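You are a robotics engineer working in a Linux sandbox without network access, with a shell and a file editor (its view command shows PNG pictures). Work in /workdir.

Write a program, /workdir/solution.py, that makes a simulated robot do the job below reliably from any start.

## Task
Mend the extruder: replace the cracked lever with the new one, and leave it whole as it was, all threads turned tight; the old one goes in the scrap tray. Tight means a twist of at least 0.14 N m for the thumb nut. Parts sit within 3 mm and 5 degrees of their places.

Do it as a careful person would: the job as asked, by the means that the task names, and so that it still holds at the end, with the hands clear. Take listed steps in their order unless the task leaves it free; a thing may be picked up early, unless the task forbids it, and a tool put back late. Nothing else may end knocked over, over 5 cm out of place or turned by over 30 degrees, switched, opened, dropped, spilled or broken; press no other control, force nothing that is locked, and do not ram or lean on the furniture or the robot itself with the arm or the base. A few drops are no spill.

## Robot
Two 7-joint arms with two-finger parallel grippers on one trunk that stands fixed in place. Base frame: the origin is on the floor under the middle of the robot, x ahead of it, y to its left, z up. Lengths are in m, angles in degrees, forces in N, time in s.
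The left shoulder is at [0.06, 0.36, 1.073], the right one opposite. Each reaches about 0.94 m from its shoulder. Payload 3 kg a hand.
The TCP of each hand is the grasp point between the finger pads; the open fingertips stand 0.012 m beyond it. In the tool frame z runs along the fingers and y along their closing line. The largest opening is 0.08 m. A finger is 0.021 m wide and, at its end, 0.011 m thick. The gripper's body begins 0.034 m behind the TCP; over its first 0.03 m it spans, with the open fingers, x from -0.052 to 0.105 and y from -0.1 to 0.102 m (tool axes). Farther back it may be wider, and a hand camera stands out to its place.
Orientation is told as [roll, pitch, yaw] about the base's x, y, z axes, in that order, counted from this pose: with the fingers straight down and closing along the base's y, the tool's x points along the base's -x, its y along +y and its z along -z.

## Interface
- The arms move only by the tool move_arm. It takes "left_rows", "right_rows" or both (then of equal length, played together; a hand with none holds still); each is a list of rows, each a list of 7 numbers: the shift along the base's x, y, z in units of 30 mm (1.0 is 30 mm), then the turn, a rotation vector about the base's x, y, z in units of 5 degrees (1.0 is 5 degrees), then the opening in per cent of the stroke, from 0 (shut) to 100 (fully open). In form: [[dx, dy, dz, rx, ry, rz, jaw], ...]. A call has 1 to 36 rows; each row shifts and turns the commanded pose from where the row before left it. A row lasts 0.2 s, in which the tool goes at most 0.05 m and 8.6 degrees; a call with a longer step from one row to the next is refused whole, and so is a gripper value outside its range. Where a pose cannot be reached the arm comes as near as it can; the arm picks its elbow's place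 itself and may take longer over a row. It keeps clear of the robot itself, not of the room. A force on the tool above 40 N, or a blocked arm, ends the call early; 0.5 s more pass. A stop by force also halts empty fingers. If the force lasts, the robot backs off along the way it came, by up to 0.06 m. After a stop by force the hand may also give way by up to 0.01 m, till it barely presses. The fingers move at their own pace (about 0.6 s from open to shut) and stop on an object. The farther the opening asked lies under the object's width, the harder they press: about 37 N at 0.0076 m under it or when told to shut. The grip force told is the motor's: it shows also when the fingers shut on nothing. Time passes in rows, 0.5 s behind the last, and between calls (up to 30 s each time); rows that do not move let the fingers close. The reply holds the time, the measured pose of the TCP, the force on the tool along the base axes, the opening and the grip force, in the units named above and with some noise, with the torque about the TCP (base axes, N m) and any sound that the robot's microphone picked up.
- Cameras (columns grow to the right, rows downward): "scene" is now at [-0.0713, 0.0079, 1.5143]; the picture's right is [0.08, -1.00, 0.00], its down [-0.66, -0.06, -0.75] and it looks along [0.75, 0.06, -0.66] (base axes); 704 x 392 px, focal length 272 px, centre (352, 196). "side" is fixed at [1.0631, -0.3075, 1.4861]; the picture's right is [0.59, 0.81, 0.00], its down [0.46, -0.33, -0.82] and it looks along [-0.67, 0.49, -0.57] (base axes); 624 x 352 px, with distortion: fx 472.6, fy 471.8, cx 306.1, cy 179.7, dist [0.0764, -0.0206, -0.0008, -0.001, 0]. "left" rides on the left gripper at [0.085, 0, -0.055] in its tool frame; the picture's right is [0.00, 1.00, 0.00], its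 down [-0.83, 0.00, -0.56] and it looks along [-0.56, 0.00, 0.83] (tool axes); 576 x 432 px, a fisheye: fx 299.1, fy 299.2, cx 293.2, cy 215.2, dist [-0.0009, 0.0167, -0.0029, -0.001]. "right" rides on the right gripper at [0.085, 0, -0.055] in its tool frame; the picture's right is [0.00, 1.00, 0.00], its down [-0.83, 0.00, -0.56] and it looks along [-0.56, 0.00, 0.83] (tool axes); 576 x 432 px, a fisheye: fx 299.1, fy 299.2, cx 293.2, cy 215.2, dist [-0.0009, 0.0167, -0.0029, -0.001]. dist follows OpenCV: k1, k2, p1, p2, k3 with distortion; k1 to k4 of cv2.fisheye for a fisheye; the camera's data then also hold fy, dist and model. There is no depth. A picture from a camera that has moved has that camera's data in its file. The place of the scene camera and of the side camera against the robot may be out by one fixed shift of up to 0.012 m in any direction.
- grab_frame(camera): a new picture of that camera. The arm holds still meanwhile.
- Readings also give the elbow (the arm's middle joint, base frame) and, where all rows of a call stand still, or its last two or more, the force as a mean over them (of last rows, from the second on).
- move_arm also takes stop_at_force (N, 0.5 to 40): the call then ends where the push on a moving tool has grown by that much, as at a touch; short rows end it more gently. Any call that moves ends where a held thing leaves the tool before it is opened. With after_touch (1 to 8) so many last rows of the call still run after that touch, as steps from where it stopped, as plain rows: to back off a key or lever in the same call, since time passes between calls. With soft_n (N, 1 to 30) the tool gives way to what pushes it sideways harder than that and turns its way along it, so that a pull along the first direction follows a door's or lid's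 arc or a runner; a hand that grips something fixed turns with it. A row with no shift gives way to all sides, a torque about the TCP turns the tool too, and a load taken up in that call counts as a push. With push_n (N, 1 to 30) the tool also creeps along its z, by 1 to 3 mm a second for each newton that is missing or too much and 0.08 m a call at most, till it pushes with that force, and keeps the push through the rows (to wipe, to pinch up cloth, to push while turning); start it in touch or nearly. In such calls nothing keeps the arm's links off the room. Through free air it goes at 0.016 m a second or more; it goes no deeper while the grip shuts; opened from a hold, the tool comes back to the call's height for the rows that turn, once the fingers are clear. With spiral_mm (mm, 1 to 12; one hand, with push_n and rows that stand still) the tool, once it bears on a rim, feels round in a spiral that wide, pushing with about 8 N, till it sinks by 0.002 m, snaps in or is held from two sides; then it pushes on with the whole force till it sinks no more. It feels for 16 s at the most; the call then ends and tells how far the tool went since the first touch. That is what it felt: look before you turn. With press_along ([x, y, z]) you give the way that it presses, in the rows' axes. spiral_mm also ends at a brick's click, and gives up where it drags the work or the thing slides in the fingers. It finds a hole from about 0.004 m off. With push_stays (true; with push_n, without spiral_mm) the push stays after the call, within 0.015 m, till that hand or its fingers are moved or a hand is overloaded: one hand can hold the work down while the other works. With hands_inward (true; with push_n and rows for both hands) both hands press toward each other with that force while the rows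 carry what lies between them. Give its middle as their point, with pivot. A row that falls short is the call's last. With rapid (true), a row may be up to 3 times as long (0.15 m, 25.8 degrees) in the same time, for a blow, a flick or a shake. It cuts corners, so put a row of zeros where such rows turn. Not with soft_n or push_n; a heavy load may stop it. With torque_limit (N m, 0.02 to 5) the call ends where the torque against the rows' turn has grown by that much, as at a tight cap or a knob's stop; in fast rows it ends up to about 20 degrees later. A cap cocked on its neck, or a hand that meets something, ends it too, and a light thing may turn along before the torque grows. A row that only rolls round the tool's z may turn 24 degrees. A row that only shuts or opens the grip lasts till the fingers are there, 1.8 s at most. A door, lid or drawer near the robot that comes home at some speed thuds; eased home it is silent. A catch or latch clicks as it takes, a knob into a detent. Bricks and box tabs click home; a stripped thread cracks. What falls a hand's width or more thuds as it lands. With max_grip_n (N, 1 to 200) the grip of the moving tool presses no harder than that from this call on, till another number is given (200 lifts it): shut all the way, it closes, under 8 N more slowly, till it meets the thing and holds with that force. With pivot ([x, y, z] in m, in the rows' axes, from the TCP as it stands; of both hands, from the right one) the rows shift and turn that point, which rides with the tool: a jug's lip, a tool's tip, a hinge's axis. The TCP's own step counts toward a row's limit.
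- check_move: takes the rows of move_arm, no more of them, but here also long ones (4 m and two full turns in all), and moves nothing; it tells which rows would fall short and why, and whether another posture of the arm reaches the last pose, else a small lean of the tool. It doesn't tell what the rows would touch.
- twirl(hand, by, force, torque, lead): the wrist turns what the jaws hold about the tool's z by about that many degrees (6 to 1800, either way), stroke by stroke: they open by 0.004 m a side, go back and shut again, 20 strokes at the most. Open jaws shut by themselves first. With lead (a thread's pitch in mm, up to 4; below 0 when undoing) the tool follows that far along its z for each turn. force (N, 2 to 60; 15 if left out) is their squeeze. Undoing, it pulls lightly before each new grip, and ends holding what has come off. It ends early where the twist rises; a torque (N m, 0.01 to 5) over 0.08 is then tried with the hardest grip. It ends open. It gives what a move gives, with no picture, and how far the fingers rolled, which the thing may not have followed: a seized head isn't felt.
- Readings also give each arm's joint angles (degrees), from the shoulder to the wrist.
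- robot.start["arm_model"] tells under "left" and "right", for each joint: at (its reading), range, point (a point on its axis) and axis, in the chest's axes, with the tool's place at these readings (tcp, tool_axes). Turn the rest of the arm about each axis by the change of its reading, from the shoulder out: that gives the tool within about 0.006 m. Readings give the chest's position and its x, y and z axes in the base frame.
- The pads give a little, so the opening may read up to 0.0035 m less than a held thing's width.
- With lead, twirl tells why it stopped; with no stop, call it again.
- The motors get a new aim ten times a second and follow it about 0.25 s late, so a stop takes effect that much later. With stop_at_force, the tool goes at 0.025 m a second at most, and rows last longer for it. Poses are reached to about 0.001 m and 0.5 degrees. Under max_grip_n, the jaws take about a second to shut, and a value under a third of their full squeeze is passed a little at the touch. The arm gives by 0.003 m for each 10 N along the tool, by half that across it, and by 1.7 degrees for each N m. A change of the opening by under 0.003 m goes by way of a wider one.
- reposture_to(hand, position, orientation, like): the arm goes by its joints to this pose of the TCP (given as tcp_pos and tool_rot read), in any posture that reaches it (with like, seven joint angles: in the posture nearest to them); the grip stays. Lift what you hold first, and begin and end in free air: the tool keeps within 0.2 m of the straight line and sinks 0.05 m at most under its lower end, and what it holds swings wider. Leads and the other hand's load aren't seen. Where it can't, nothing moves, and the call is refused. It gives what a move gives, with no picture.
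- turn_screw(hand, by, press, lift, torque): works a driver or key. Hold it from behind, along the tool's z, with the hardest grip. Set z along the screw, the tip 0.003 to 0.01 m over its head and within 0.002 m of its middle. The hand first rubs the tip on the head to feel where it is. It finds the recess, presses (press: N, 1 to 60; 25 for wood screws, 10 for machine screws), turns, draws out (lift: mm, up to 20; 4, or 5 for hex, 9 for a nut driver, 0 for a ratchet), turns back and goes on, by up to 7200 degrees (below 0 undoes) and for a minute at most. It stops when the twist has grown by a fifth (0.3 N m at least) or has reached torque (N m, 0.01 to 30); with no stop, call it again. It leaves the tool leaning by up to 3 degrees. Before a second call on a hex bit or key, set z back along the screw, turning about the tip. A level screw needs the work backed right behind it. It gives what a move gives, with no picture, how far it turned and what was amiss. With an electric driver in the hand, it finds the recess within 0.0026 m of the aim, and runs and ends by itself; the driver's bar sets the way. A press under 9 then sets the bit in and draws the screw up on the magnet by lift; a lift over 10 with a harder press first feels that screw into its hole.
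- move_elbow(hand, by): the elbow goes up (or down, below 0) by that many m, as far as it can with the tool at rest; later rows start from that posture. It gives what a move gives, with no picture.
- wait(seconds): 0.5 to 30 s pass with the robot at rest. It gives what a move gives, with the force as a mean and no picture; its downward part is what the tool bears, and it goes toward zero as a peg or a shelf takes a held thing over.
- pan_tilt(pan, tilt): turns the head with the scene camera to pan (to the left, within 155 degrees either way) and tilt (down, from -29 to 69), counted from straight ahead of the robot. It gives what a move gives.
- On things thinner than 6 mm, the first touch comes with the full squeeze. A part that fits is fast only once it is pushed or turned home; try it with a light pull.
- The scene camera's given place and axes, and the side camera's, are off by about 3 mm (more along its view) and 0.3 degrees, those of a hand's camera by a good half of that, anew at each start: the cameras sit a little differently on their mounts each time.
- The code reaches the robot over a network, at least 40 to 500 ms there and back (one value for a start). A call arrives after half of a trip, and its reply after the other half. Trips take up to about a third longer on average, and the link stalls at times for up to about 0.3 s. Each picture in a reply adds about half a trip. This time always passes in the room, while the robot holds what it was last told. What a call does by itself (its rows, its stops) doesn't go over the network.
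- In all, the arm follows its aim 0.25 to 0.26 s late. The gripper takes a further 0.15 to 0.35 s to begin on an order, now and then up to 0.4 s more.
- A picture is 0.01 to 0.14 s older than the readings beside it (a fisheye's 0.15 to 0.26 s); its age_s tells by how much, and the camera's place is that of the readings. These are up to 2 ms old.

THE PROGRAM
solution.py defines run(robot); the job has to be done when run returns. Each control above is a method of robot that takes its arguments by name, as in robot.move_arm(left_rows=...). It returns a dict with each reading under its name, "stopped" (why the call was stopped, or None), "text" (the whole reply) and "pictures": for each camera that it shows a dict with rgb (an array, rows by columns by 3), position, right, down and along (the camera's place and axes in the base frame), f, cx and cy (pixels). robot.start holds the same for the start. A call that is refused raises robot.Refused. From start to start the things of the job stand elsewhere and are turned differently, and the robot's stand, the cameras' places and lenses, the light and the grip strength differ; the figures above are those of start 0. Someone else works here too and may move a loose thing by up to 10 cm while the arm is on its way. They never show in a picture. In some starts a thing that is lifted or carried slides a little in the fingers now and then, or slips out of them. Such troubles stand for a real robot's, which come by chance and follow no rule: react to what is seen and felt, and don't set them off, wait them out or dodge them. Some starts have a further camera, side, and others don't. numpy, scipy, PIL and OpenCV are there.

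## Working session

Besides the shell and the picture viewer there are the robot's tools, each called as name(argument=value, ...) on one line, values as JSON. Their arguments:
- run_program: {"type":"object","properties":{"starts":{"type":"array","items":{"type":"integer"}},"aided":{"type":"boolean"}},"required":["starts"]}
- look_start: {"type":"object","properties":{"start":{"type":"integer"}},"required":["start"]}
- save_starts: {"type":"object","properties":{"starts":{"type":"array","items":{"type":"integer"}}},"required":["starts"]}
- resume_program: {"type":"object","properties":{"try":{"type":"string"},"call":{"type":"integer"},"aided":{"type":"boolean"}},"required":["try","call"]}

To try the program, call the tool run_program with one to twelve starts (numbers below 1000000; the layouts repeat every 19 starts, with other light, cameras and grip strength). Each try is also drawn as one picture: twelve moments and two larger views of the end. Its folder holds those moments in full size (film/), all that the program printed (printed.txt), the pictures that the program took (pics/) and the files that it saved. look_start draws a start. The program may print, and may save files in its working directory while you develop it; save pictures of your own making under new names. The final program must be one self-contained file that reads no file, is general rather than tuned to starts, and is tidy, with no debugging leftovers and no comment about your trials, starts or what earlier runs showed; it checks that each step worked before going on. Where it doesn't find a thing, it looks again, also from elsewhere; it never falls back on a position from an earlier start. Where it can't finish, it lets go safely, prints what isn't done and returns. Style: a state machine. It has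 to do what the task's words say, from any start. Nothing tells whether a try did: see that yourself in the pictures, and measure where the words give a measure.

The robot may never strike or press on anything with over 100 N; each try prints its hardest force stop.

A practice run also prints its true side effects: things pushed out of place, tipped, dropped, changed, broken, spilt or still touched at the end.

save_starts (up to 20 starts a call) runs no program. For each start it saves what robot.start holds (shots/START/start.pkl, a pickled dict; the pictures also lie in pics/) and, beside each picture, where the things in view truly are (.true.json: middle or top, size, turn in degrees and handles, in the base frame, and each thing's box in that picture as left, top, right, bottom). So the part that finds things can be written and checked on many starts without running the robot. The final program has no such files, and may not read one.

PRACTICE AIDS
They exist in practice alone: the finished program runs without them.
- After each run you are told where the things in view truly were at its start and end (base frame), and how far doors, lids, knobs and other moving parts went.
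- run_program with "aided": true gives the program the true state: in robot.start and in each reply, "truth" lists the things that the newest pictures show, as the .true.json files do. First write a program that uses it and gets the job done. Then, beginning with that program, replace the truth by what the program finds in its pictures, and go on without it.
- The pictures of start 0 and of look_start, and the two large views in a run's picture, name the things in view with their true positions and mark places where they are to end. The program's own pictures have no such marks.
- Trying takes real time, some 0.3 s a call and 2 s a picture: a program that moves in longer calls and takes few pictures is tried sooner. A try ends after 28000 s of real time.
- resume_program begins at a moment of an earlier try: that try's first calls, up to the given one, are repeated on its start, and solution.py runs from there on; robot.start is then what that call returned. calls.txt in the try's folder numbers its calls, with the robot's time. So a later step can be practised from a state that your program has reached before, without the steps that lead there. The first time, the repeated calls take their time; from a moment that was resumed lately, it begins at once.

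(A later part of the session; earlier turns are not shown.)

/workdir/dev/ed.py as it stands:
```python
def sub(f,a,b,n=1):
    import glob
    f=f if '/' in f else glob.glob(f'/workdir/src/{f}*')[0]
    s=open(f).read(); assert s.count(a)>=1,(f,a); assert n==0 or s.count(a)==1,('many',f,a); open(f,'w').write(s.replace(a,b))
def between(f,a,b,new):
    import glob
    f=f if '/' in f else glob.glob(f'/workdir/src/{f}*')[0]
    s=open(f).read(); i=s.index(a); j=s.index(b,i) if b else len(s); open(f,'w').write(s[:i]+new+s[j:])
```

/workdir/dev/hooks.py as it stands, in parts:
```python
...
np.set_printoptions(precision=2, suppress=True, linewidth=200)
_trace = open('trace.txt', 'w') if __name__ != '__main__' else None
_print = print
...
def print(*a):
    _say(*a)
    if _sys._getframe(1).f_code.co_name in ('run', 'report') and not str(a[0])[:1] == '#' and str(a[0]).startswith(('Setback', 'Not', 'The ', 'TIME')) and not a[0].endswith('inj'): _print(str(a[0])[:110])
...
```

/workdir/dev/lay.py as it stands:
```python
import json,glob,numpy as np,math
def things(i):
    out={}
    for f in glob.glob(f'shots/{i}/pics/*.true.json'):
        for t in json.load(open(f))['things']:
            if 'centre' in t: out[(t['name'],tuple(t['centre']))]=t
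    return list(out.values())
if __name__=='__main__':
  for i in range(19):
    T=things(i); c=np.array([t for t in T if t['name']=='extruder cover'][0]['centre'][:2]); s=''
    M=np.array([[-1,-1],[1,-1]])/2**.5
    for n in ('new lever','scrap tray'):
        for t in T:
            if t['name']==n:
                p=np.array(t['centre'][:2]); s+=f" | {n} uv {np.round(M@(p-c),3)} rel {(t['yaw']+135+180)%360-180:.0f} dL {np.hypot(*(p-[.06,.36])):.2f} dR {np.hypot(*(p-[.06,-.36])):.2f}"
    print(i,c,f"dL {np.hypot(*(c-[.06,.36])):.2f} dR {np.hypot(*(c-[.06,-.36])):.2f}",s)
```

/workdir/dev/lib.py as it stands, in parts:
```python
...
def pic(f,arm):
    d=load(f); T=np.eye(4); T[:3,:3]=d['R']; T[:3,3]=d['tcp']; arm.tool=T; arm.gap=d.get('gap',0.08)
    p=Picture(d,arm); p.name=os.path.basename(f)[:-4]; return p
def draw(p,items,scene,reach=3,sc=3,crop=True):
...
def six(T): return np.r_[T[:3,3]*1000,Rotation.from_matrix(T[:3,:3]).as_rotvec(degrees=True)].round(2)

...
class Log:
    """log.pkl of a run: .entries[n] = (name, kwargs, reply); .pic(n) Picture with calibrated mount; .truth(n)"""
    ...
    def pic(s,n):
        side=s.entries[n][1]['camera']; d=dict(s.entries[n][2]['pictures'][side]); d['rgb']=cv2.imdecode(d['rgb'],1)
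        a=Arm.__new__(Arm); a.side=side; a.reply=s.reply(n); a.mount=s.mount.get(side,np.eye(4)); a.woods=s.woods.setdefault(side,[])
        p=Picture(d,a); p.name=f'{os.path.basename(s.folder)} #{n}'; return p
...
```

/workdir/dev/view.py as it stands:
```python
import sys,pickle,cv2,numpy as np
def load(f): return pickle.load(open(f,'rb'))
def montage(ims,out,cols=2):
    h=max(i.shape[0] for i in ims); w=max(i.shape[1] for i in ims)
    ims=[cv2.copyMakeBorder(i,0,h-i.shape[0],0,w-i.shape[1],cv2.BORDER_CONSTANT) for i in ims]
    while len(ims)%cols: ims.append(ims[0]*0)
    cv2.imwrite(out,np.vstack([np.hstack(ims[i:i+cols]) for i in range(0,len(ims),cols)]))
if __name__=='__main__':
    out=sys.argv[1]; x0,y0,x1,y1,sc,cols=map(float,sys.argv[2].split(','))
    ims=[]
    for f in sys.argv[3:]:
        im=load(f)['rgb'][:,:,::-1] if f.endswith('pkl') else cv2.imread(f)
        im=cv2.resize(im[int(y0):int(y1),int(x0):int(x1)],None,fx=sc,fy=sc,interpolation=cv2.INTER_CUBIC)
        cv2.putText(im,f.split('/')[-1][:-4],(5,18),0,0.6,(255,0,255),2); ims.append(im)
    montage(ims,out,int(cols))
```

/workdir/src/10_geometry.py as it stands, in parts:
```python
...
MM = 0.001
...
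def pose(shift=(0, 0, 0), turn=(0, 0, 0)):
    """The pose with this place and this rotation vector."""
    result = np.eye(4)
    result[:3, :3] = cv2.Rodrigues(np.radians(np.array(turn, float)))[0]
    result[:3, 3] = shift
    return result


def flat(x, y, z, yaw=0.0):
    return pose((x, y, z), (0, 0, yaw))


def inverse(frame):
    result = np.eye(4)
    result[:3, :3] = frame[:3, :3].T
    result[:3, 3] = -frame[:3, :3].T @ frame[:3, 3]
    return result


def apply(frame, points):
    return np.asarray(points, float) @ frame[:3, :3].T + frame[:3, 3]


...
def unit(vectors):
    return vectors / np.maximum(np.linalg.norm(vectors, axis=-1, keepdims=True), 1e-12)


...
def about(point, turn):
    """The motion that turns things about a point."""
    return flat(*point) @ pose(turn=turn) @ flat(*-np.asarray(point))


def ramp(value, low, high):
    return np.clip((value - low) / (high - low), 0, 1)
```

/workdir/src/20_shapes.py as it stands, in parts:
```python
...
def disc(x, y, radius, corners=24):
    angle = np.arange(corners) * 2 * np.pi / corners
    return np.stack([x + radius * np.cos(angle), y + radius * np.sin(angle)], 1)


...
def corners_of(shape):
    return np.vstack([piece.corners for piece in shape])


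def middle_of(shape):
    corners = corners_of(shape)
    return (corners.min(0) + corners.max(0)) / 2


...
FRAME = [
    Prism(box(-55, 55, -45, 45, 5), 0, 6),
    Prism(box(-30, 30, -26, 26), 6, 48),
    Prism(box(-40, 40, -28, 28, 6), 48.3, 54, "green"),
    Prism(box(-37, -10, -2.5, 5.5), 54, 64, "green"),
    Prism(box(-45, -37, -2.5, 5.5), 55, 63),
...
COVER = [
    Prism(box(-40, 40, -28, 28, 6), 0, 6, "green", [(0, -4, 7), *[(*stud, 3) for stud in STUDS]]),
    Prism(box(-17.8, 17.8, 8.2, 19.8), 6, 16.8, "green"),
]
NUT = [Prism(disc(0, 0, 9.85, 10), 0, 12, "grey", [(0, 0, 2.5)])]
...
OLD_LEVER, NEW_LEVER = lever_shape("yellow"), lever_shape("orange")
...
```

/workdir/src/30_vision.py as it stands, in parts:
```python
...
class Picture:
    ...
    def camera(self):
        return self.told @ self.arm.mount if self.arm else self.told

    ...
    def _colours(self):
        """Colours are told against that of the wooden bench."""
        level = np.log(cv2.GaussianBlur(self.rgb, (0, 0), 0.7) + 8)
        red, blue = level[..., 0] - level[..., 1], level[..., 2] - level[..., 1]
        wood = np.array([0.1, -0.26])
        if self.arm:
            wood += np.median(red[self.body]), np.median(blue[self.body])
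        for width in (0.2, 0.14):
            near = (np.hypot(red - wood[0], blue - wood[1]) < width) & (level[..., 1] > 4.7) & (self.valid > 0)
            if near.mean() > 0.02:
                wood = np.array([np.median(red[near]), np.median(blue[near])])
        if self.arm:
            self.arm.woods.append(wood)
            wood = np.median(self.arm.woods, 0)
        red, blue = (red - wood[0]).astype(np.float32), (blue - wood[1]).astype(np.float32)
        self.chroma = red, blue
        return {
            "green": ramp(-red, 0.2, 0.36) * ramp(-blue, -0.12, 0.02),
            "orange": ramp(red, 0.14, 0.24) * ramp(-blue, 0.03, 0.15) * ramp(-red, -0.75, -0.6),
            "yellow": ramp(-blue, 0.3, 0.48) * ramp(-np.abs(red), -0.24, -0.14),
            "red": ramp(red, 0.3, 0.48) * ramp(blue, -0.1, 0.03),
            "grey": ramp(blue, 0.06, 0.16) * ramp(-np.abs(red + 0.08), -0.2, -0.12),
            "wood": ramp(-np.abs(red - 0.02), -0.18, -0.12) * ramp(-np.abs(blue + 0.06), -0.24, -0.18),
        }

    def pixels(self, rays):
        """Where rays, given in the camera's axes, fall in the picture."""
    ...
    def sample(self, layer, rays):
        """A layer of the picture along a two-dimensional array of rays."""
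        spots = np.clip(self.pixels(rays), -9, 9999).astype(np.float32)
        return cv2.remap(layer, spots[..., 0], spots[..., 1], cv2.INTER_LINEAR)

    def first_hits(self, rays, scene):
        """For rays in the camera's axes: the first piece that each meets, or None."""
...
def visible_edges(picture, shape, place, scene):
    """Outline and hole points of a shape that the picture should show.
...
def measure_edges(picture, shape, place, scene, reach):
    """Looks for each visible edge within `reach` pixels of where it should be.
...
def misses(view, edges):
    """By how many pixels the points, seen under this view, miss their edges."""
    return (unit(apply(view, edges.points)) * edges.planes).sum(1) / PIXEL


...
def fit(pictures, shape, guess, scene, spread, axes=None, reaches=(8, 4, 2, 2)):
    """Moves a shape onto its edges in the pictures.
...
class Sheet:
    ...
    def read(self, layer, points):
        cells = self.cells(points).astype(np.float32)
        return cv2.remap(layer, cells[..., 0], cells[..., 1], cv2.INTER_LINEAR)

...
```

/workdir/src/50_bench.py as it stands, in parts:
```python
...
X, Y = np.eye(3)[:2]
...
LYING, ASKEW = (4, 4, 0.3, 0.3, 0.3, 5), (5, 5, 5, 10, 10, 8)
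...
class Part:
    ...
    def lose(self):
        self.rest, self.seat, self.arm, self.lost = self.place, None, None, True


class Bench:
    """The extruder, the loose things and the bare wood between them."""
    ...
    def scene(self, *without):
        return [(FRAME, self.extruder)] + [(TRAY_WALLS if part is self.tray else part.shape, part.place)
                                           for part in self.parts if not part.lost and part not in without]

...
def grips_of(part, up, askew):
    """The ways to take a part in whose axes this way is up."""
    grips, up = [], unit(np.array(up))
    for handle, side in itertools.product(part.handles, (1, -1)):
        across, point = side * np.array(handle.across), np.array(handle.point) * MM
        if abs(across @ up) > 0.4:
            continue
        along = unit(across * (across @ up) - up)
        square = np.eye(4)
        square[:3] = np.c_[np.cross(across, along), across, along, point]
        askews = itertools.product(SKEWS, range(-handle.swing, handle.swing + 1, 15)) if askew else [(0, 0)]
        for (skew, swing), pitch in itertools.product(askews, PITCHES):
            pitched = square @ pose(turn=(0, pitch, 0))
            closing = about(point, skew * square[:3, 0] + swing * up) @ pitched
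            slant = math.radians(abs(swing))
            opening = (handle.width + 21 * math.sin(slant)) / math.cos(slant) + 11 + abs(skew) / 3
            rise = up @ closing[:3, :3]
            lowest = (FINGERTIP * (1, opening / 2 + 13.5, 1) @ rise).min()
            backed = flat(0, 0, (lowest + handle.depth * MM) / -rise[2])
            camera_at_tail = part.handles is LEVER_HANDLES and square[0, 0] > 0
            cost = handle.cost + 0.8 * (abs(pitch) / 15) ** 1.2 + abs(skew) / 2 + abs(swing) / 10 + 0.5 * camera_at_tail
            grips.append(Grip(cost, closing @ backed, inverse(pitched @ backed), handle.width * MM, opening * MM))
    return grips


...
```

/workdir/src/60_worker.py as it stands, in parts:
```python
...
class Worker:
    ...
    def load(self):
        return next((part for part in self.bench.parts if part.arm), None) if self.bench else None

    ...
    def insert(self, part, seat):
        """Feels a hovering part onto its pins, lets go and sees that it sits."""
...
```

```bash
cd /workdir && grep -n -B9 -A3 "Setback" runs/020_start59/trace.txt | cut -c1-220;  echo; grep -n -B12 -A3 "Setback" runs/020_start62/trace.txt | cut -c1-220
```

```text
193-#175  R look<put<scrap_old_lever
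194-   fit recognise<sight<put yellow q 0.74 e 1.2 at [ 623.48 -208.    909.77] yaw -157.9 lean 0.1 moved [ 1.31  0.93  0.04  0.01  0.   -0.46]
195-Fit the new lever
196-   plan direct new lever 0.6s cost 2.0 right grip [71.33  0.   14.34] lean [-0.  8.  0.] yaw 180 -> uv [18.08 12.85 60.  ] 0
197-#176 288.7 R go<rise<travel n2 d[ 0.   0.  79.7] r0 | [ 592.1 -221.9 1024.8] [-0.2, 0.0, 22.3] F[0.5, -0.7, -0.2] T0.0 g21.6/0 j3 -2 j7 -8
198-#177 291.9 R go<travel<take n13 d[141.71 236.69  -0.1 ] r91 | [ 732.2   12.8 1027.7] [0.1, 8.0, 114.0] F[0.1, 0.3, -1.2] T-0.03 g21.6/0 j3 10 j7 -79
199-#178 293.6 R go<travel<take n6 d[  1.61   1.99 -85.39] r-0 | [735.7  14.7 940.6] [0.1, 8.1, 113.3] F[-0.7, 0.9, 0.2] T-0.02 g21.6/0 j3 10 j7 -76
200-#180  R look<take<carry_out
201-   fit recognise<sight<take orange q 0.54 e 0.2 at [718.29  44.07 905.99] yaw -66.5 lean 0.0 moved [-0.27 -0.35  0.05  0.04  0.04 -0.02]
202:Setback (fit the new lever): the new lever is not where it was
203-Recover
204-#181 296.3 R go<rise<recover n3 d[ 0.  0. 84.] r0 | [ 736.4   13.8 1025.2] [0.1, 8.0, 113.3] F[0.3, 0.2, 0.5] T0.0 g21.6/0 j3 10 j7 -79
205-Fit the new lever
--
223-   fit recognise<hunt<is_known orange q 0.59 e 0.6 at [720.06  45.87 909.03] yaw -66.4 lean 90.1 moved [-0.54  1.46 -0.09 -0.04  0.17  0.05]
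224-   fit recognise<hunt<is_known orange q 0.59 e 0.6 at [720.48  44.76 909.01] yaw -66.3 lean 90.1 moved [-0.12  0.36 -0.09 -0.04  0.14  0.13]
225-   fit recognise<hunt<is_known orange q 0.60 e 0.7 at [720.5   44.77 909.  ] yaw -66.4 lean 90.1 moved [-0.09  0.31 -0.1  -0.05  0.15  0.13]
226-   plan direct new lever 0.1s cost 2.5 right grip [71.33  0.   14.34] lean [-0.  8.  0.] yaw 180 -> uv [18.08 12.85 60.  ] 0
227-#198 325.1 R go<rise<travel n1 d[0.  0.  8.2] r0 | [ 679.6   51.8 1024.9] [-0.3, -0.3, 170.0] F[-0.3, 0.1, 0.8] T0.0 g21.7/0 j3 25 j7 -129
228-#199 327.4 R go<travel<take n8 d[ 53.98 -37.2   -0.2 ] r-57 | [ 732.8   14.2 1025.8] [0.2, 8.0, 113.7] F[-0.5, 0.5, -0.1] T-0.02 g21.7/0 j3 12 j7 -78
229-#200 329.2 R go<travel<take n6 d[  0.78   0.4  -83.67] r-0 | [733.5  13.8 941.9] [-0.2, 8.4, 113.2] F[0.0, -0.4, 0.0] T0.0 g21.7/0 j3 12 j7 -76
230-#202  R look<take<carry_out
231-   fit recognise<sight<take orange q 0.53 e 0.1 at [718.04  44.26 905.86] yaw -66.5 lean 0.1 moved [-0.3   0.04  0.09  0.09  0.05 -0.02]
232:Setback (fit the new lever): the new lever is not where it was
233-Recover
234-#203 331.8 R go<rise<recover n3 d[ 0.   0.  83.8] r0 | [ 735.2   14.7 1024.3] [0.0, 8.2, 113.4] F[0.0, -0.2, -0.8] T-0.03 g21.7/0 j3 12 j7 -78
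235-Fit the new lever

203-#184 332.8 R go<rise<use n2 d[ 0.    0.   79.34] r0 | [ 744.7 -156.  1023.6] [0.4, 0.2, 37.6] F[-0.2, 0.1, -0.7] T0.03 g16.7/0 j3 21 j7 -15
204-#185 335.9 R go<park<use n13 d[-354.8 -244.   229.3] r-38 | [ 387.8 -399.4 1253.9] [-0.1, -0.1, 0.0] F[0.4, -0.4, 0.2] T-0.02 g16.7/0 j3 6 j7 -12
205-#186 342.3 L go<travel<take n27 d[ 471.4  -359.1  -225.16] r-195 | [ 864.7   41.3 1026.1] [11.0, 21.7, 166.7] F[-0.1, -0.3, 0.4] T0.0 g28.6/0 j3 34 j7 -169
206-#187 344.1 L go<travel<take n6 d[ -2.3   -0.3  -77.24] r0 | [861.3  40.8 949.3] [11.0, 21.8, 166.7] F[-0.3, 0.6, 0.7] T0.03 g28.6/0 j3 33 j7 -168
207-#189  L look<take<carry_out
208-   fit recognise<sight<take orange q 0.85 e 1.7 at [832.14  50.31 906.22] yaw 162.8 lean 0.1 moved [ 0.51  0.3   0.03 -0.03  0.01 -0.07]
209-#190 346.3 L go<take<carry_out n1 d[ 1.71  0.56 -0.51] r0 | [863.3  41.2 948.5] [10.5, 21.6, 167.1] F[0.1, -1.5, -0.3] T0.02 g28.6/0 j3 32 j7 -167
210-#191 348.1 L go<take<carry_out n6 d[ -0.39   0.06 -27.61] r-0 | [863.2  40.7 921.6] [11.0, 21.8, 166.8] F[0.5, 0.2, 0.2] T-0.01 g28.6/0 j3 32 j7 -168
211-#192 349.0 L shift<align<take n2 d[-0.29  0.56  0.  ] r0 | [861.9  41.6 921.3] [11.0, 21.8, 166.7] F[-0.6, -0.4, 0.7] T-0.02 g28.6/0 j3 32 j7 -168
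212-#193 350.0 L shift<align<take n2 d[ 1.01 -0.34  0.  ] r0 | [862.9  41.6 921.1] [11.0, 21.8, 166.7] F[-0.8, -0.1, -0.2] T0.0 g28.6/0 j3 32 j7 -168
213-#194 351.1 L shift<set_fingers<take n1 d[0. 0. 0.] r0 | [863.2  41.1 924.4] [11.0, 21.4, 166.8] F[-0.52, 0.58, 2.27] T0.01 g9.7/43 j3 32 j7 -168 STOP stopped in row 1 (left hand): the force on the tool passed its lim
214-#195 352.1 L shift<set_fingers<take n1 d[0. 0. 0.] r0 | [863.   40.7 924.3] [10.9, 21.9, 166.7] F[-0.15, -0.17, 0.21] T0.0 g29.0/0 j3 32 j7 -168
215:Setback (fit the new lever): the fingers missed the new lever
216-Recover
217-#196 353.4 L go<rise<recover n3 d[  0.     0.   101.14] r0 | [ 862.1   39.7 1025.5] [11.1, 21.5, 166.9] F[0.2, -0.8, 0.3] T0.05 g29.0/0 j3 34 j7 -169
218-Fit the new lever
```

```bash
cd /workdir && cat > dev/t19.py <<'EOF'
# usage: t19.py run frame which x y z yaw  -> overlay + mask
import sys; sys.path.insert(0,'dev')
from lib import *
def show(run,n,which,at,yaw,roll=0,keep='',spread=LYING):
    L=Log(run); P={k:L.pic(k) for k in L.frames if k<=n}; p=P[n]
    b=Bench(L.E); part=dict(nut=b.nuts[0],cover=b.cover,old=b.old_lever,new=b.new_lever,tray=b.tray)[which]
    for k,q in zip('nNcol',b.parts):
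        if k not in keep and q.rest is not None: q.lose()
    g=flat(*np.array(at)*MM,yaw)@pose(turn=(roll,0,0))@flat(*-part.middle); scene=b.scene(part)
    f=fit([p],part.shape,g,scene,spread); print('q',f.quality,six(inverse(g)@f.place))
    sc=scene+[(part.shape,f.place)]
    for piece,h,pts,rays,ac in visible_edges(p,part.shape,f.place,sc): print(' piece',part.shape.index(piece),h,len(pts))
    for piece in part.shape:
        ed=measure_edges(p,[piece],f.place,sc,2); print(len(ed.points),round(ed.wanted,2),np.round(misses(inverse(p.camera)@f.place,ed),1))
    a=draw(p,[(part.shape,f.place)],sc,reach=2,sc=5); q=copy.copy(p); 
    px=p.pixels(apply(inverse(p.camera)@f.place,corners_of(part.shape))); lo=np.maximum(px.min(0)-15,0).astype(int); hi=(px.max(0)+15).astype(int)
    m=cv2.resize(np.repeat(p.share[part.colour][lo[1]:hi[1],lo[0]:hi[0],None]*255,3,2).astype(np.uint8),(a.shape[1],a.shape[0]))
    cv2.imwrite('v/a.png',np.hstack([a,m])); return p,part,f
import copy
if __name__=='__main__':
    p,part,f=show('020_start59',180,'new',(718.3,44.07,906),-66.5)
    red,blue=p.chroma
    for x in (0,10,30,50,70,78):
        q=p.pixels(apply(inverse(p.camera)@f.place,[(x*MM,y*MM,12*MM) for y in (4.5,0)])).round().astype(int)
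        print(x,[(round(float(red[b_,a]),2),round(float(blue[b_,a]),2)) for a,b_ in q],p.rgb[q[0][1],q[0][0]])
EOF
python3 dev/t19.py
```

```text
q 0.5448834075044785 [ 0.04 -0.02  0.06 -0.02  0.04  0.02]
 piece 0 False 27
 piece 0 True 16
 piece 1 False 83
 piece 2 False 12
28 1.16 [-0.2 -0.1 -0.1 -0.1  0.1  0.1 -0.1 -0.6 -0.4 -0.2 -0.1 -0.1 -0.2 -0.4 -0.2 -0.4 -0.2 -0.3 -0.1 -0.3 -0.3 -0.3 -0.1 -0.3 -0.2 -0.4 -0.1 -0.4]
22 0.85 [-0.2 -0.2  0.  -0.1  0.3  0.  -0.   0.3  0.3 -0.3 -0.4 -0.5  0.3  0.2 -0.  -0.3 -0.2  0.  -0.1 -0.2 -0.4 -0.3]
12 0.44 [-1.  -0.6 -0.3  0.1  0.7  1.4  1.6  1.7  1.4  1.1  0.7  0.9]
0 [(0.25, -0.01), (0.79, -0.4)] [227. 153. 109.]
10 [(0.25, -0.01), (0.24, 0.0)] [222. 150. 109.]
30 [(0.24, -0.0), (0.24, 0.01)] [203. 137.  99.]
50 [(0.26, -0.02), (0.25, 0.02)] [182. 120.  84.]
70 [(0.27, -0.02), (0.28, -0.02)] [167. 110.  78.]
78 [(0.31, -0.06), (0.3, -0.04)] [161. 101.  68.]
```

View /workdir/v/a.png

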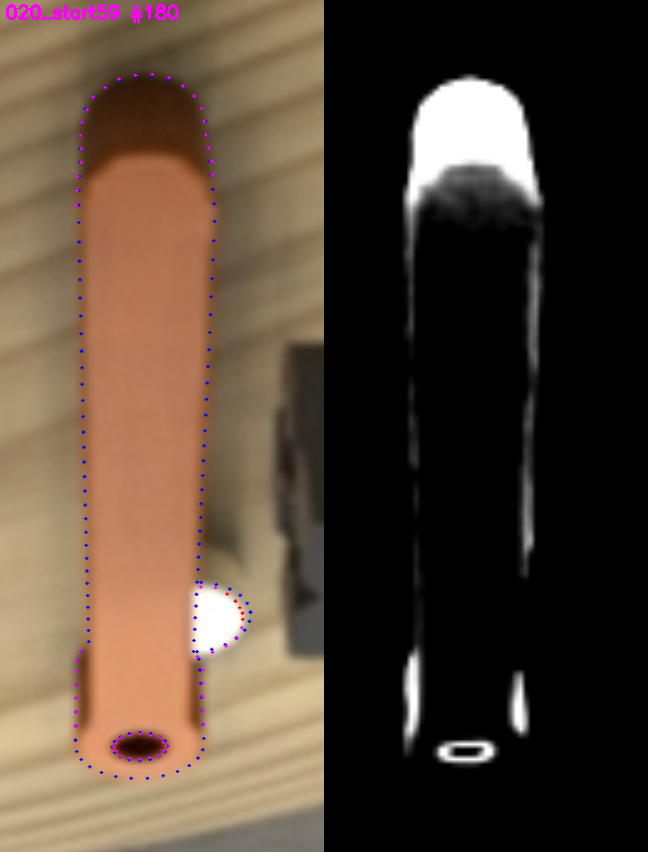

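```bash
cd /workdir && cat > dev/t20.py <<'EOF'
# collects (run, frame, colour, place) for single-picture fits and the chroma on the part's top
import sys; sys.path.insert(0,'dev')
from lib import *
from multiprocessing import Pool
SH=dict(orange=NEW_LEVER,yellow=OLD_LEVER,green=COVER,grey=NUT)
TOP=dict(orange=[(x,y,12) for x in range(10,60,4) for y in(-2,2)],green=[(x,y,6) for x in(-34,-20,20,34) for y in(-6,0,24)],grey=[(*p,12) for p in disc(0,0,6.5,10)]); TOP['yellow']=TOP['orange']
def cases(f):
    n=None;out=[]
    for l in open(f+('/trace.txt' if os.path.exists(f+'/trace.txt') else '/printed.txt')):
        m=re.match(r'#(\d+)  [LR] look',l)
        if m: n=int(m.group(1))
        m=re.match(r'\s+fit (recognise<sight|check_hold|sits<insert)\S* (\w+) q (\S+).* at \[(.*?)\] yaw (\S+) lean (\S+)',l)
        if m and m.group(2) in SH and float(m.group(6))<1.5 and float(m.group(3))>0.45 and (not out or out[-1][0]!=n):
            out.append((n,m.group(2),float(m.group(3)),flat(*np.array(m.group(4).split(),float)*MM,float(m.group(5)))@flat(*-middle_of(SH[m.group(2)]))))
    return out
def one(f):
    L=Log(os.path.basename(f)); C={c[0]:c for c in cases(f)}; out=[]
    for n in L.frames:
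        if n not in C and len(L.woods.get(L.entries[n][1]['camera'],[]))>4: continue
        p=L.pic(n)
        if n in C:
            _,col,q,pl=C[n]; r=unit(apply(inverse(p.camera)@pl,np.array(TOP[col])*MM)); pcs,h=p.first_hits(r,[(SH[col],pl)])
            ok=np.array([pcs[i] in SH[col] for i in h])&(p.sample(p.valid,r[None])[0]>.99)
            if ok.sum()>3: out.append((os.path.basename(f),n,col,q,*[float(np.median(p.sample(c,r[None])[0][ok])) for c in p.chroma],p.sample(p.rgb,r[None])[0][ok].mean(0),pl))
    return out
if __name__=='__main__':
    with Pool(2) as P: R=sum(P.map(one,sorted(glob.glob('runs/01[589]*')+glob.glob('runs/020*'))),[])
    pickle.dump(R,open('v/chroma.pkl','wb'))
    im=np.full((800,900,3),255,np.uint8); X=lambda r,b:(int(400+r*500),int(250-b*500))
    for g in np.arange(-1,1,.1): cv2.line(im,X(g,-2),X(g,2),(220,)*3 if abs(g)>.01 else (0,0,0)); cv2.line(im,X(-2,g),X(2,g),(220,)*3 if abs(g)>.01 else (0,0,0))
    for r in R: cv2.circle(im,X(r[4],r[5]),3 if r[3]>.7 else 6,dict(orange=(0,120,255),yellow=(0,190,190),green=(0,150,0),grey=(90,90,90))[r[2]],1)
    cv2.imwrite('v/a.png',im)
    for col in SH:
        a=[r for r in R if r[2]==col]; print(col,len(a),'q pct',np.percentile([r[3] for r in a],[0,2,10,50]))
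        for r in sorted(a,key=lambda r:r[3])[:6]: print('   ',r[:4],round(r[4],2),round(r[5],2),r[6].round())
EOF
python3 dev/t20.py
```

```text
orange 175 q pct [0.53 0.55 0.64 0.81]
    ('020_start59', 202, 'orange', 0.53) 0.24 0.02 [199. 134.  99.]
    ('015_start21', 191, 'orange', 0.54) 0.23 0.04 [178. 124.  91.]
    ('020_start59', 180, 'orange', 0.54) 0.24 0.02 [203. 137. 101.]
    ('015_start21', 202, 'orange', 0.55) 0.23 0.04 [170. 119.  86.]
    ('015_start37', 318, 'orange', 0.55) 0.38 -0.22 [156.  71.  33.]
    ('015_start21', 180, 'orange', 0.56) 0.23 0.04 [160. 112.  82.]
yellow 145 q pct [0.54  0.576 0.69  0.78 ]
    ('015_start29', 534, 'yellow', 0.54) -0.01 -0.43 [182. 160.  72.]
    ('015_start36', 166, 'yellow', 0.55) -0.02 -0.28 [154. 135.  67.]
    ('020_start62', 374, 'yellow', 0.55) -0.01 -0.46 [180. 158.  69.]
    ('020_start55', 162, 'yellow', 0.58) -0.02 -0.32 [147. 133.  67.]
    ('015_start29', 191, 'yellow', 0.66) -0.01 -0.35 [157. 138.  68.]
    ('020_start54', 327, 'yellow', 0.66) -0.0 -0.64 [206. 178.  64.]
green 188 q pct [0.61  0.732 0.78  0.95 ]
    ('015_start27', 233, 'green', 0.61) -0.73 -0.49 [ 60. 116.  52.]
    ('015_start27', 222, 'green', 0.64) -0.72 -0.49 [ 60. 116.  52.]
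    ('020_start53', 213, 'green', 0.7) -0.73 -0.51 [ 93. 173.  69.]
    ('015_start21', 150, 'green', 0.71) -0.6 -0.34 [39. 68. 31.]
    ('015_start21', 382, 'green', 0.74) -0.67 -0.46 [36. 69. 27.]
    ('015_start24', 167, 'green', 0.74) -0.56 -0.3 [44. 73. 36.]
grey 232 q pct [0.53  0.656 0.731 0.8  ]
    ('015_start32', 248, 'grey', 0.53) -0.11 0.25 [107. 104.  91.]
    ('015_start32', 261, 'grey', 0.53) -0.11 0.25 [110. 108.  94.]
    ('015_start30', 76, 'grey', 0.55) -0.11 0.25 [89. 88. 82.]
    ('020_start57', 125, 'grey', 0.63) -0.1 0.23 [74. 70. 64.]
    ('015_start27', 80, 'grey', 0.65) -0.12 0.25 [78. 79. 79.]
    ('020_start58', 270, 'grey', 0.66) -0.12 0.26 [116. 121. 117.]
```

View /workdir/v/a.png

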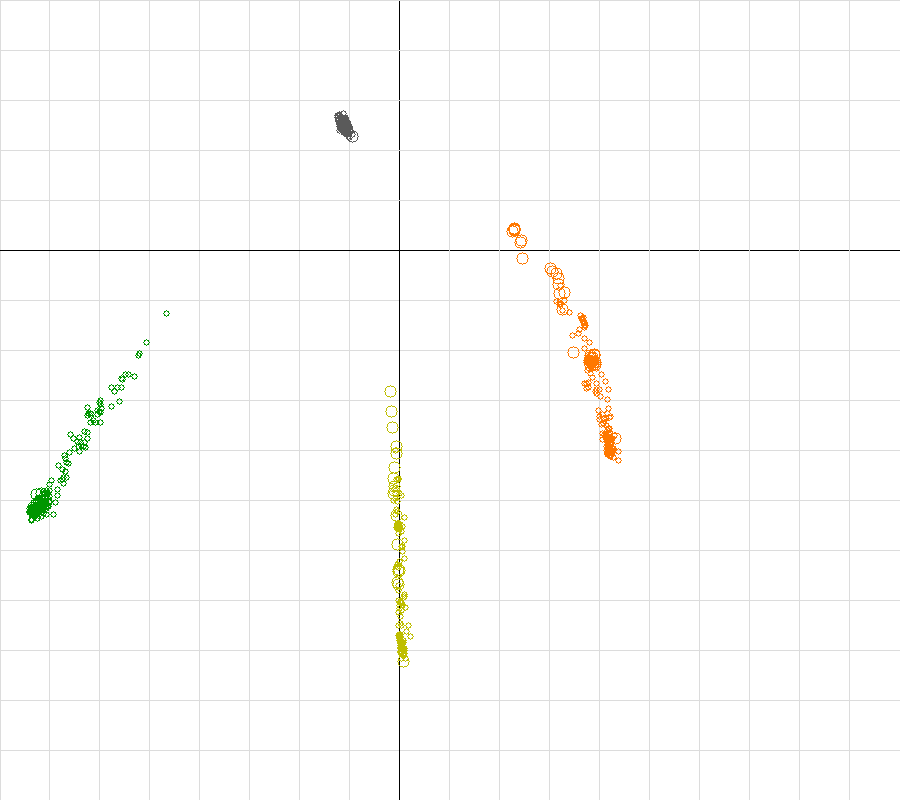

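```bash
cd /workdir && cat > dev/t21.py <<'EOF'
# refits the logged lever sightings; also wrong places as a control
import sys; sys.path.insert(0,'dev')
from lib import *
from multiprocessing import Pool
SH=dict(orange=NEW_LEVER,yellow=OLD_LEVER,green=COVER,grey=NUT)
R=[r for r in pickle.load(open('v/chroma.pkl','rb')) if r[2] in sys.argv[1].split(',')]
def one(run):
    L=Log(run); C={r[1]:r for r in R if r[0]==run}; out=[]; rng=np.random.default_rng(1)
    for n in L.frames:
        if n not in C and len(L.woods.get(L.entries[n][1]['camera'],[]))>2: continue
        p=L.pic(n)
        if n in C:
            r=C[n]; sh=SH[r[2]]; sc=[(FRAME,L.E)]; m=apply(r[7],middle_of(sh))
            f=fit([p],sh,r[7]@flat(*rng.normal(0,.001,2),0,rng.normal(0,1)),sc,LYING)
            w=[fit([p],sh,g,sc,LYING).quality for g in (flat(.03,.03,0)@r[7],about(m,(0,0,180))@r[7])]
            out.append((run,n,r[2],f.quality,np.linalg.norm(apply(f.place,middle_of(sh))-m)*1000,*w))
    return out
with Pool(2) as P: O=sum(P.map(one,sorted({r[0] for r in R})),[])
for col in sys.argv[1].split(','):
    a=[o for o in O if o[2]==col]; v=np.array([o[3:] for o in a])
    print(col,len(a),'q',np.percentile(v[:,0],[0,2,10,50]),'moved',np.percentile(v[:,1],[50,90,100]),'off',np.percentile(v[:,2],[50,90,100]),'turned',np.percentile(v[:,3],[50,90,100]))
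    print('  ',[(o[0],o[1],round(float(o[3]),2)) for o in sorted(a,key=lambda o:o[3])[:6]])
EOF
time python3 dev/t21.py orange,yellow; python3 - <<'EOF'
exec(open('dev/ed.py').read())
sub('30','ramp(red, 0.14, 0.24) * ramp(-blue, 0.03, 0.15) * ramp(-red, -0.75, -0.6)','ramp(red, 0.11, 0.21) * ramp(-blue - red / 2, -0.28, -0.19) * ramp(-red, -0.75, -0.6)')
sub('30','ramp(-blue, 0.3, 0.48) * ramp(-np.abs(red), -0.24, -0.14)','ramp(-blue - np.abs(red + 0.02), 0.13, 0.31) * ramp(-np.abs(red), -0.24, -0.14)')
EOF
python3 dev/t21.py orange,yellow
```

```text
orange 175 q [0.176 0.543 0.641 0.803] moved [0.084 0.204 2.547] off [0.354 0.447 0.666] turned [0.268 0.483 0.679]
   [('015_start37', 236, 0.18), ('015_start28', 226, 0.48), ('020_start59', 202, 0.53), ('015_start21', 191, 0.54), ('020_start59', 180, 0.54), ('015_start21', 202, 0.55)]
yellow 145 q [0.527 0.602 0.694 0.78 ] moved [0.067 0.171 0.426] off [0.21  0.478 0.529] turned [0.294 0.425 0.525]
   [('015_start29', 534, 0.53), ('020_start62', 374, 0.55), ('015_start36', 166, 0.57), ('015_start36', 172, 0.61), ('020_start55', 162, 0.62), ('015_start29', 191, 0.63)]
orange 175 q [0.413 0.702 0.757 0.816] moved [0.093 0.215 1.015] off [0.355 0.491 0.69 ] turned [0.303 0.552 0.676]
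   [('015_start37', 236, 0.41), ('015_start28', 226, 0.49), ('015_start37', 318, 0.69), ('015_start30', 177, 0.7), ('015_start33', 243, 0.7), ('020_start53', 196, 0.71)]
yellow 145 q [0.67  0.692 0.745 0.8  ] moved [0.066 0.164 0.38 ] off [0.254 0.573 0.618] turned [0.31  0.478 0.552]
   [('020_start54', 327, 0.67), ('015_start35', 391, 0.68), ('020_start60', 311, 0.68), ('020_start62', 374, 0.69), ('020_start58', 318, 0.69), ('015_start32', 169, 0.7)]
real	1m15.541s
user	2m15.734s
sys	0m1.121s
```

```bash
cd /workdir && cat > dev/t22.py <<'EOF'
import sys; sys.path.insert(0,'dev')
from lib import *
T=[]
for run,k in (('020_start59',6),('020_start53',-3),('015_start37',7),('020_start55',-4),('020_start51',5),('020_start62',-3)):
    L=Log(run); n=L.frames[k]; p=[L.pic(m) for m in L.frames[:3]+[n]][-1]
    m=np.stack([p.share['red']*255,p.share['yellow']*255+p.share['orange']*128,np.maximum(p.share['yellow'],p.share['orange'])*255],-1)*p.valid[...,None]
    T.append(np.hstack([p.rgb[:,:,::-1],m.clip(0,255)]).astype(np.uint8))
cv2.imwrite('v/a.png',cv2.resize(np.vstack([np.hstack(T[i:i+2]) for i in (0,2,4)]),None,fx=.8,fy=.8,interpolation=cv2.INTER_AREA))
EOF
python3 dev/t22.py
```

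```text
(no output)
```

View /workdir/v/a.png

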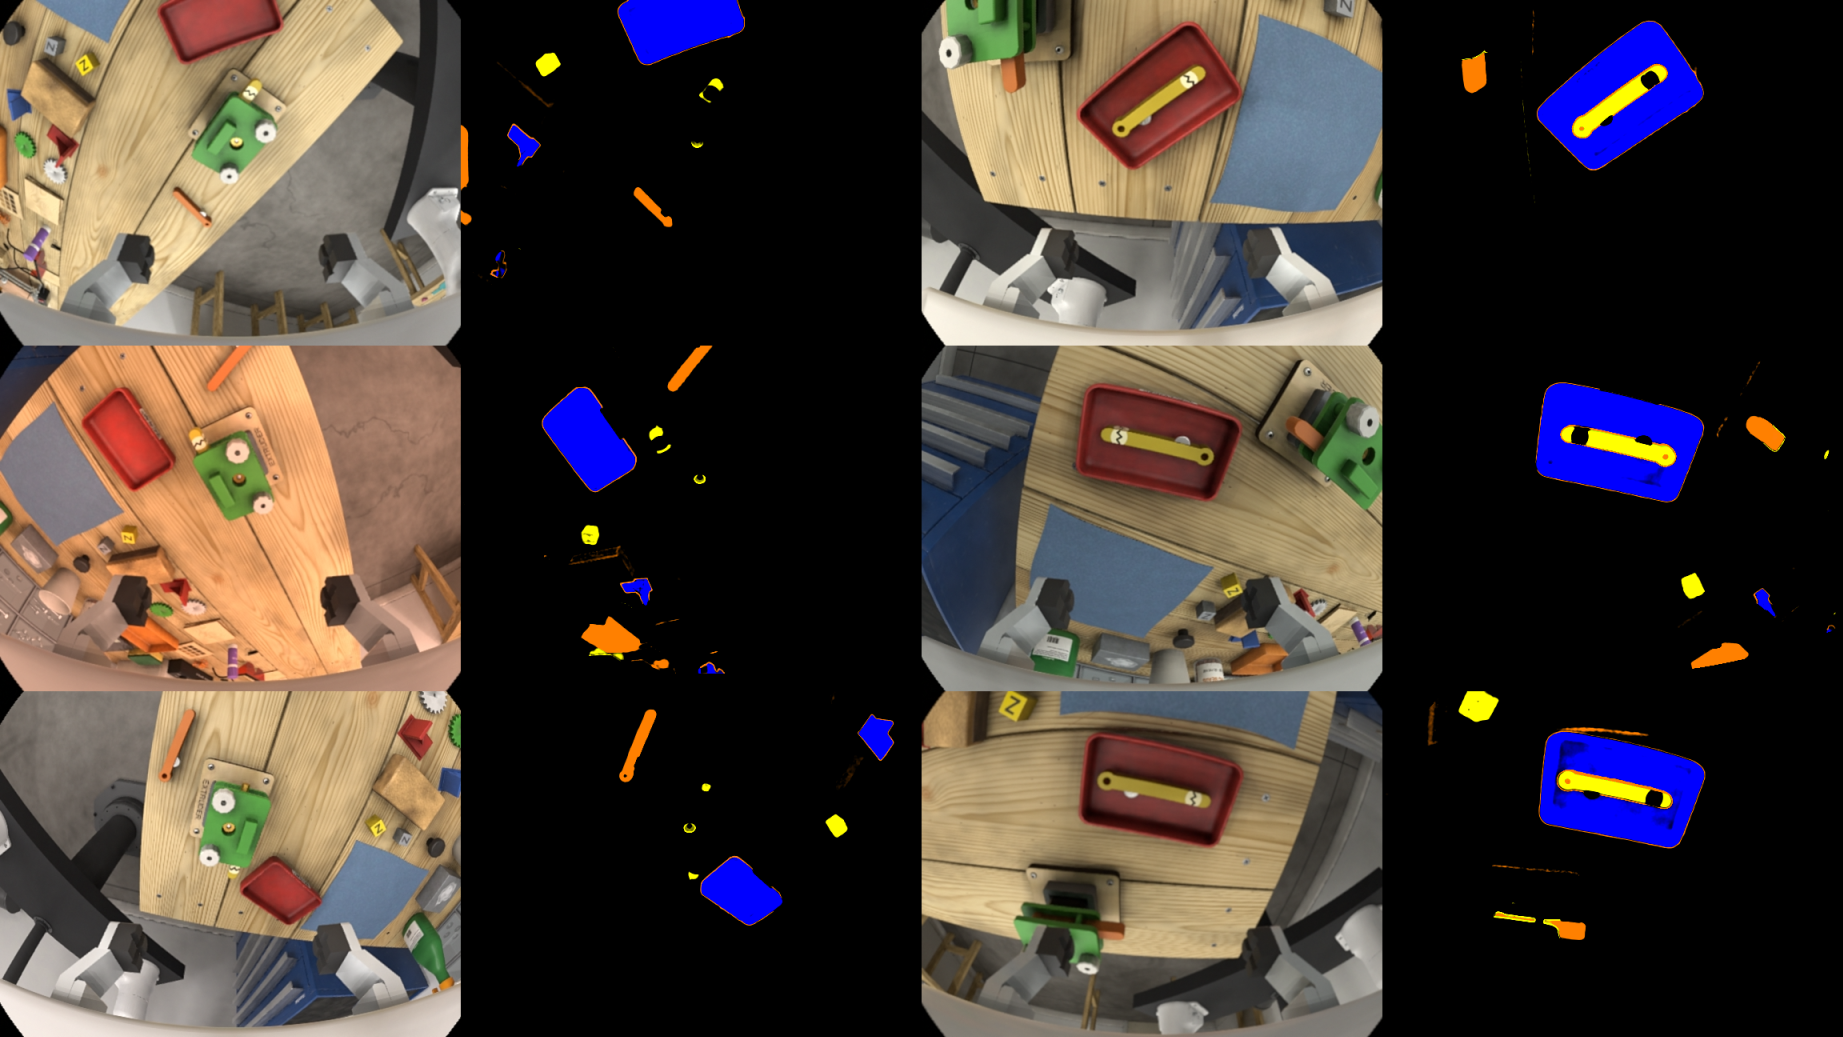

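```bash
cd /workdir && python3 - <<'EOF'
exec(open('dev/ed.py').read())
sub('50','''range(-handle.swing, handle.swing + 1, 15)) if askew else [(0, 0)]''','''range(-handle.swing, handle.swing + 1, 15))
        askews = askews if askew and handle.swing else [(0, 0)]''')
EOF
for f in runs/01[2-5]*/printed.txt runs/020*/trace.txt; do grep -H -E "left the tool|slipped" $f | grep -v "^[^:]*:Setback.*left the tool" | sed -E 's/ F\[.*STOP/ STOP/' | cut -c1-190; done; cat dev/t8.py | head -40
```

```text
runs/012_start15/printed.txt:Setback (lift off the cover): the cover has slipped out
runs/013_start13/printed.txt:#221 384.1 L go<travel<hover n25 d[ -44.17 -169.67   -1.08] r-168 | [ 674.5   15.3 1025.5] [3.3, 11.9, -118.1] STOP stopped in row 24 (left hand): the held thing
runs/013_start6/printed.txt:Setback (lift off the cover): the cover has slipped out
runs/015_start27/printed.txt:#120 202.9 L go<rise<recover n1 d[ 0.    0.   29.77] r0 | [ 635.3   73.1 1030.3] [0.6, -0.6, 68.0] STOP stopped in row 1 (left hand): the held thing left the too
runs/015_start32/printed.txt:#143 253.1 L go<travel<hover n21 d[100.22 185.25   0.49] r165 | [ 777.7  157.7 1024.3] [0.1, 0.4, -26.7] STOP stopped in row 16 (left hand): the held thing left 
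runs/015_start32/printed.txt:#344 591.2 L go<rise<recover n1 d[ 0.    0.   27.55] r0 | [ 669.4   37.5 1033.6] [-0.5, -0.2, 61.4] STOP stopped in row 1 (left hand): the held thing left the to
runs/015_start36/printed.txt:#75 140.5 R go<travel<hover n6 d[  0.62   0.16 -86.61] r0 | [ 712.6 -100.8  944.2] [0.1, 0.2, 119.9] STOP stopped in row 6 (right hand): the held thing left the 
runs/015_start36/printed.txt:#183 333.9 R go<travel<hover n18 d[ 69.9  -97.45  -1.8 ] r121 | [ 529.1   20.1 1026.8] [0.5, 14.9, 106.0] STOP stopped in row 2 (right hand): the held thing left
runs/020_start51/trace.txt:#200 413.6 L carry<hover<fit n30 d[ -74.71 -138.41   70.54] r135 | [ 765.4  108.1 1006.9] [0.1, -0.1, 44.9] STOP stopped in row 26 (left hand): the held thing left
runs/020_start57/trace.txt:#284 539.2 L carry<hover<fit_nuts n14 d[91.26 21.81 73.09] r38 | [542.5  51.3 954.2] [0.0, 0.0, -106.1] STOP stopped in row 7 (left hand): the held thing left the 
exec(open('dev/lib.py').read())
import time
from lay import things
class R: pass
def setup(i):
    s=pickle.load(open(f'shots/{i}/start.pkl','rb')); r=R(); r.start=s; T={t['name']:t for t in things(i)}
    c=T['extruder cover']['centre']; b=Bench(flat(c[0],c[1],0.9,-135))
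    t=T['new lever']; b.new_lever.lies_at(flat(*t['centre'][:2],0.9,t['yaw'])@lying(NEW_LEVER,0))
    t=T.get('scrap tray',{'centre':[0.617,-0.061],'yaw':-132}); b.tray.lies_at(flat(*t['centre'][:2],0.9,t['yaw']))
    rows,cols=np.indices(b.seen.shape); uv=apply(inverse(b.extruder),b.map.point(cols,rows))
    b.seen[:]=1; b.bare[:]=(uv[...,1]>-0.11)&(uv[...,1]<0.17)&(uv[...,0]<0.2)
    return b,[Arm(r,'left'),Arm(r,'right')]
def show(b,c,m):
    if m is None: return 'NONE'
    t=inverse(m.grip.held) if m.grip.tool is None else m.grip.tool; l,y=lean_and_yaw(t); return f'{c:.1f} {m.arm.side} at {(t[:3,3]*1000).round(0)} lean {l.round(0)} yaw {y:.0f} -> {(apply(inverse(b.extruder),m.place[:3,3])*1000).round(0)[:2]} {wrap(yaw_of(m.place)+135):.0f}'
if __name__=='__main__':
  for i in (map(int,sys.argv[1:]) if sys.argv[1:] else range(19)):
    b,arms=setup(i); t=time.time(); print('start',i)
    A={a:0 for a in arms}
    for p in (*b.nuts,b.cover):
        seat=b.seat_place(p.seat); goals=[(0,seat@flat(0,0,0,y)) for y in range(0,360,36 if p.period==36 else 360)]
        if p.period==36:
            p.arm=min(arms,key=lambda a:a.posture(seat@FINGERS_DOWN)[1]); p.held=inverse(flat(0,0,0.014)@FINGERS_DOWN); p.width=0.0195
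        c,m=Planner(b,p,A).stopover(goals if p.period!=36 else [(0,raised(g,0.02)) for _,g in goals]); print('   ',p.name,show(b,c,m),f'{time.time()-t:.1f}s')
        if m: p.lies_at(m.place)
    for p,goals in ((b.old_lever,b.places_in_tray()),(b.new_lever,[(0,b.seat_place(LEVER_SEAT))])):
        P=Planner(b,p,A); c,m=P.direct(goals); print('   ',p.name,show(b,c,m),f'{time.time()-t:.1f}s')
        if c>4: c2,m2=P.stopover(goals); print('      via',show(b,c2,m2),f'{time.time()-t:.1f}s')
        p.lies_at(goals[0][1])
```

```bash
cd /workdir && cat > dev/t23.py <<'EOF'
# lists the hunts of logged runs
import sys; sys.path.insert(0,'dev')
from lib import *
def hunts(run):
    f=glob.glob(f'runs/{run}*')[0]; out=[]; cur=None
    for l in open(f+('/trace.txt' if os.path.exists(f+'/trace.txt') else '/printed.txt')):
        if l.startswith('DROP'): cur=[l.strip(),[],[]]; out.append(cur)
        m=re.match(r'#(\d+)  [LR] look<view<view_by_any',l)
        if m and cur and len(cur[1])<5: cur[1].append(int(m.group(1)))
        if cur and 'TRUE' in l and len(cur[1])<=1 and cur[0].split()[1] in l: cur[2].append(l.strip()[5:])
    return out
if __name__=='__main__':
  for s in (41,44,45,46,47,48,49):
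    for h in hunts(f'019_start{s}'): print(s,*h)
EOF
python3 dev/t23.py
```

```text
41 DROP cover uv [-52.  -5.  96.] [150, 153, 156, 159, 162] ['extruder cover ((0.741, 0.109, 0.906), -22.0, 163)']
44 DROP thumb nut uv [-85. -38.  65.] [133, 136, 139, 143, 148] ['thumb nut ((0.63, 0.03, 0.906), 4.0, 0)']
44 DROP cover uv [ 1. -2. 97.] [165, 168, 171, 174, 177] ['extruder cover ((0.681, -0.105, 0.913), -147.0, 170)']
45 DROP thumb nut uv [-38.  -3. 100.] [128, 131, 134, 138, 143] ['thumb nut ((0.641, 0.139, 0.979), 136.0, 0)']
45 DROP cracked lever uv [49. 13. 82.] [179, 182, 185, 189, 193] ['cracked lever ((0.584, 0.059, 0.913), 174.0, 90)']
46 DROP thumb nut uv [ 19. -27. 101.] [74, 77, 80, 83, 86] ['thumb nut ((0.648, 0.098, 0.979), -104.0, 0)']
46 DROP thumb nut uv [116. -50.  59.] [100, 103, 106, 110, 115] ['thumb nut ((0.549, 0.039, 0.906), -92.0, 0)']
46 DROP cover uv [-84. -12.  96.] [240, 243, 246, 249, 252] ['extruder cover ((0.725, 0.154, 0.919), -133.0, 16)']
46 DROP thumb nut uv [-14. -20.  94.] [288, 291, 294, 297, 300] ['thumb nut ((0.64, 0.094, 0.979), -136.0, 0)']
46 DROP thumb nut uv [ 30. -16.  99.] [373, 376, 379, 382, 385] ['thumb nut ((0.657, 0.095, 0.979), 113.0, 180)']
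46 DROP thumb nut uv [ 65. -35.  90.] [401, 404, 407, 411, 416] ['thumb nut ((0.524, 0.015, 0.91), 93.0, 90)']
47 DROP thumb nut uv [-40. -33.  94.] [126, 129, 132, 135, 138] ['thumb nut ((0.619, 0.073, 0.979), -45.0, 0)']
47 DROP thumb nut uv [-85. -38.  62.] [154, 157, 160, 164, 169] ['thumb nut ((0.666, 0.137, 0.906), -44.0, 0)']
47 DROP cover uv [-33.  -4.  96.] [186, 189, 192, 195, 198] ['extruder cover ((0.802, 0.029, 0.906), -133.0, 163)']
47 DROP new lever uv [ 2. 10. 93.] [249, 252, 255, 259, 264] ['new lever ((0.67, 0.111, 0.908), -22.0, 90)']
48 DROP cover uv [ 0.  0. 99.] [233, 236, 239, 242, 245] ['extruder cover ((0.725, -0.02, 0.919), -133.0, 148)']
49 DROP thumb nut uv [-57.   1.  94.] [123, 126, 129, 133, 138] ['thumb nut ((0.62, 0.041, 0.979), -50.0, 0)']
49 DROP cover uv [-0. -0. 96.] [154, 157, 160, 164, 168] ['extruder cover ((0.669, -0.062, 0.906), -150.0, 163)']
49 DROP cracked lever uv [123.  11.  45.] [182, 185, 188, 192, 197] ['cracked lever ((0.517, -0.081, 0.91), -135.0, 0)']
```

```bash
cd /workdir && cat > dev/t24.py <<'EOF'
import sys; sys.path.insert(0,'dev')
from lib import *
C=[('019_start41',(150,162),(.741,.109,.906)),('019_start44',(165,177),(.681,-.105,.913)),('019_start48',(233,245),(.725,-.02,.919)),('019_start46',(240,252),(.725,.154,.919)),('019_start46',(401,404),(.524,.015,.91)),('019_start45',(179,193),(.584,.059,.913)),('019_start47',(249,264),(.67,.111,.908))]
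T=[]
for run,ns,c in C:
    L=Log(run)
    for n in ns:
        p=L.pic(n); u,v=p.pixels(apply(inverse(p.camera),c)); r=0.07/np.linalg.norm(p.camera[:3,3]-c)*299
        M=np.array([[150/r,0,150-u*150/r],[0,150/r,150-v*150/r]]); im=cv2.warpAffine(p.rgb[:,:,::-1].astype(np.uint8),M,(300,300),flags=cv2.INTER_CUBIC); cv2.putText(im,p.name[-13:],(3,15),0,.5,(255,0,255),2); T.append(im)
T+= [T[0]*0]*(-len(T)%6)
cv2.imwrite('v/a.png',np.vstack([np.hstack(T[i:i+6]) for i in range(0,len(T),6)]))
EOF
python3 dev/t24.py
```

```text
(no output)
```

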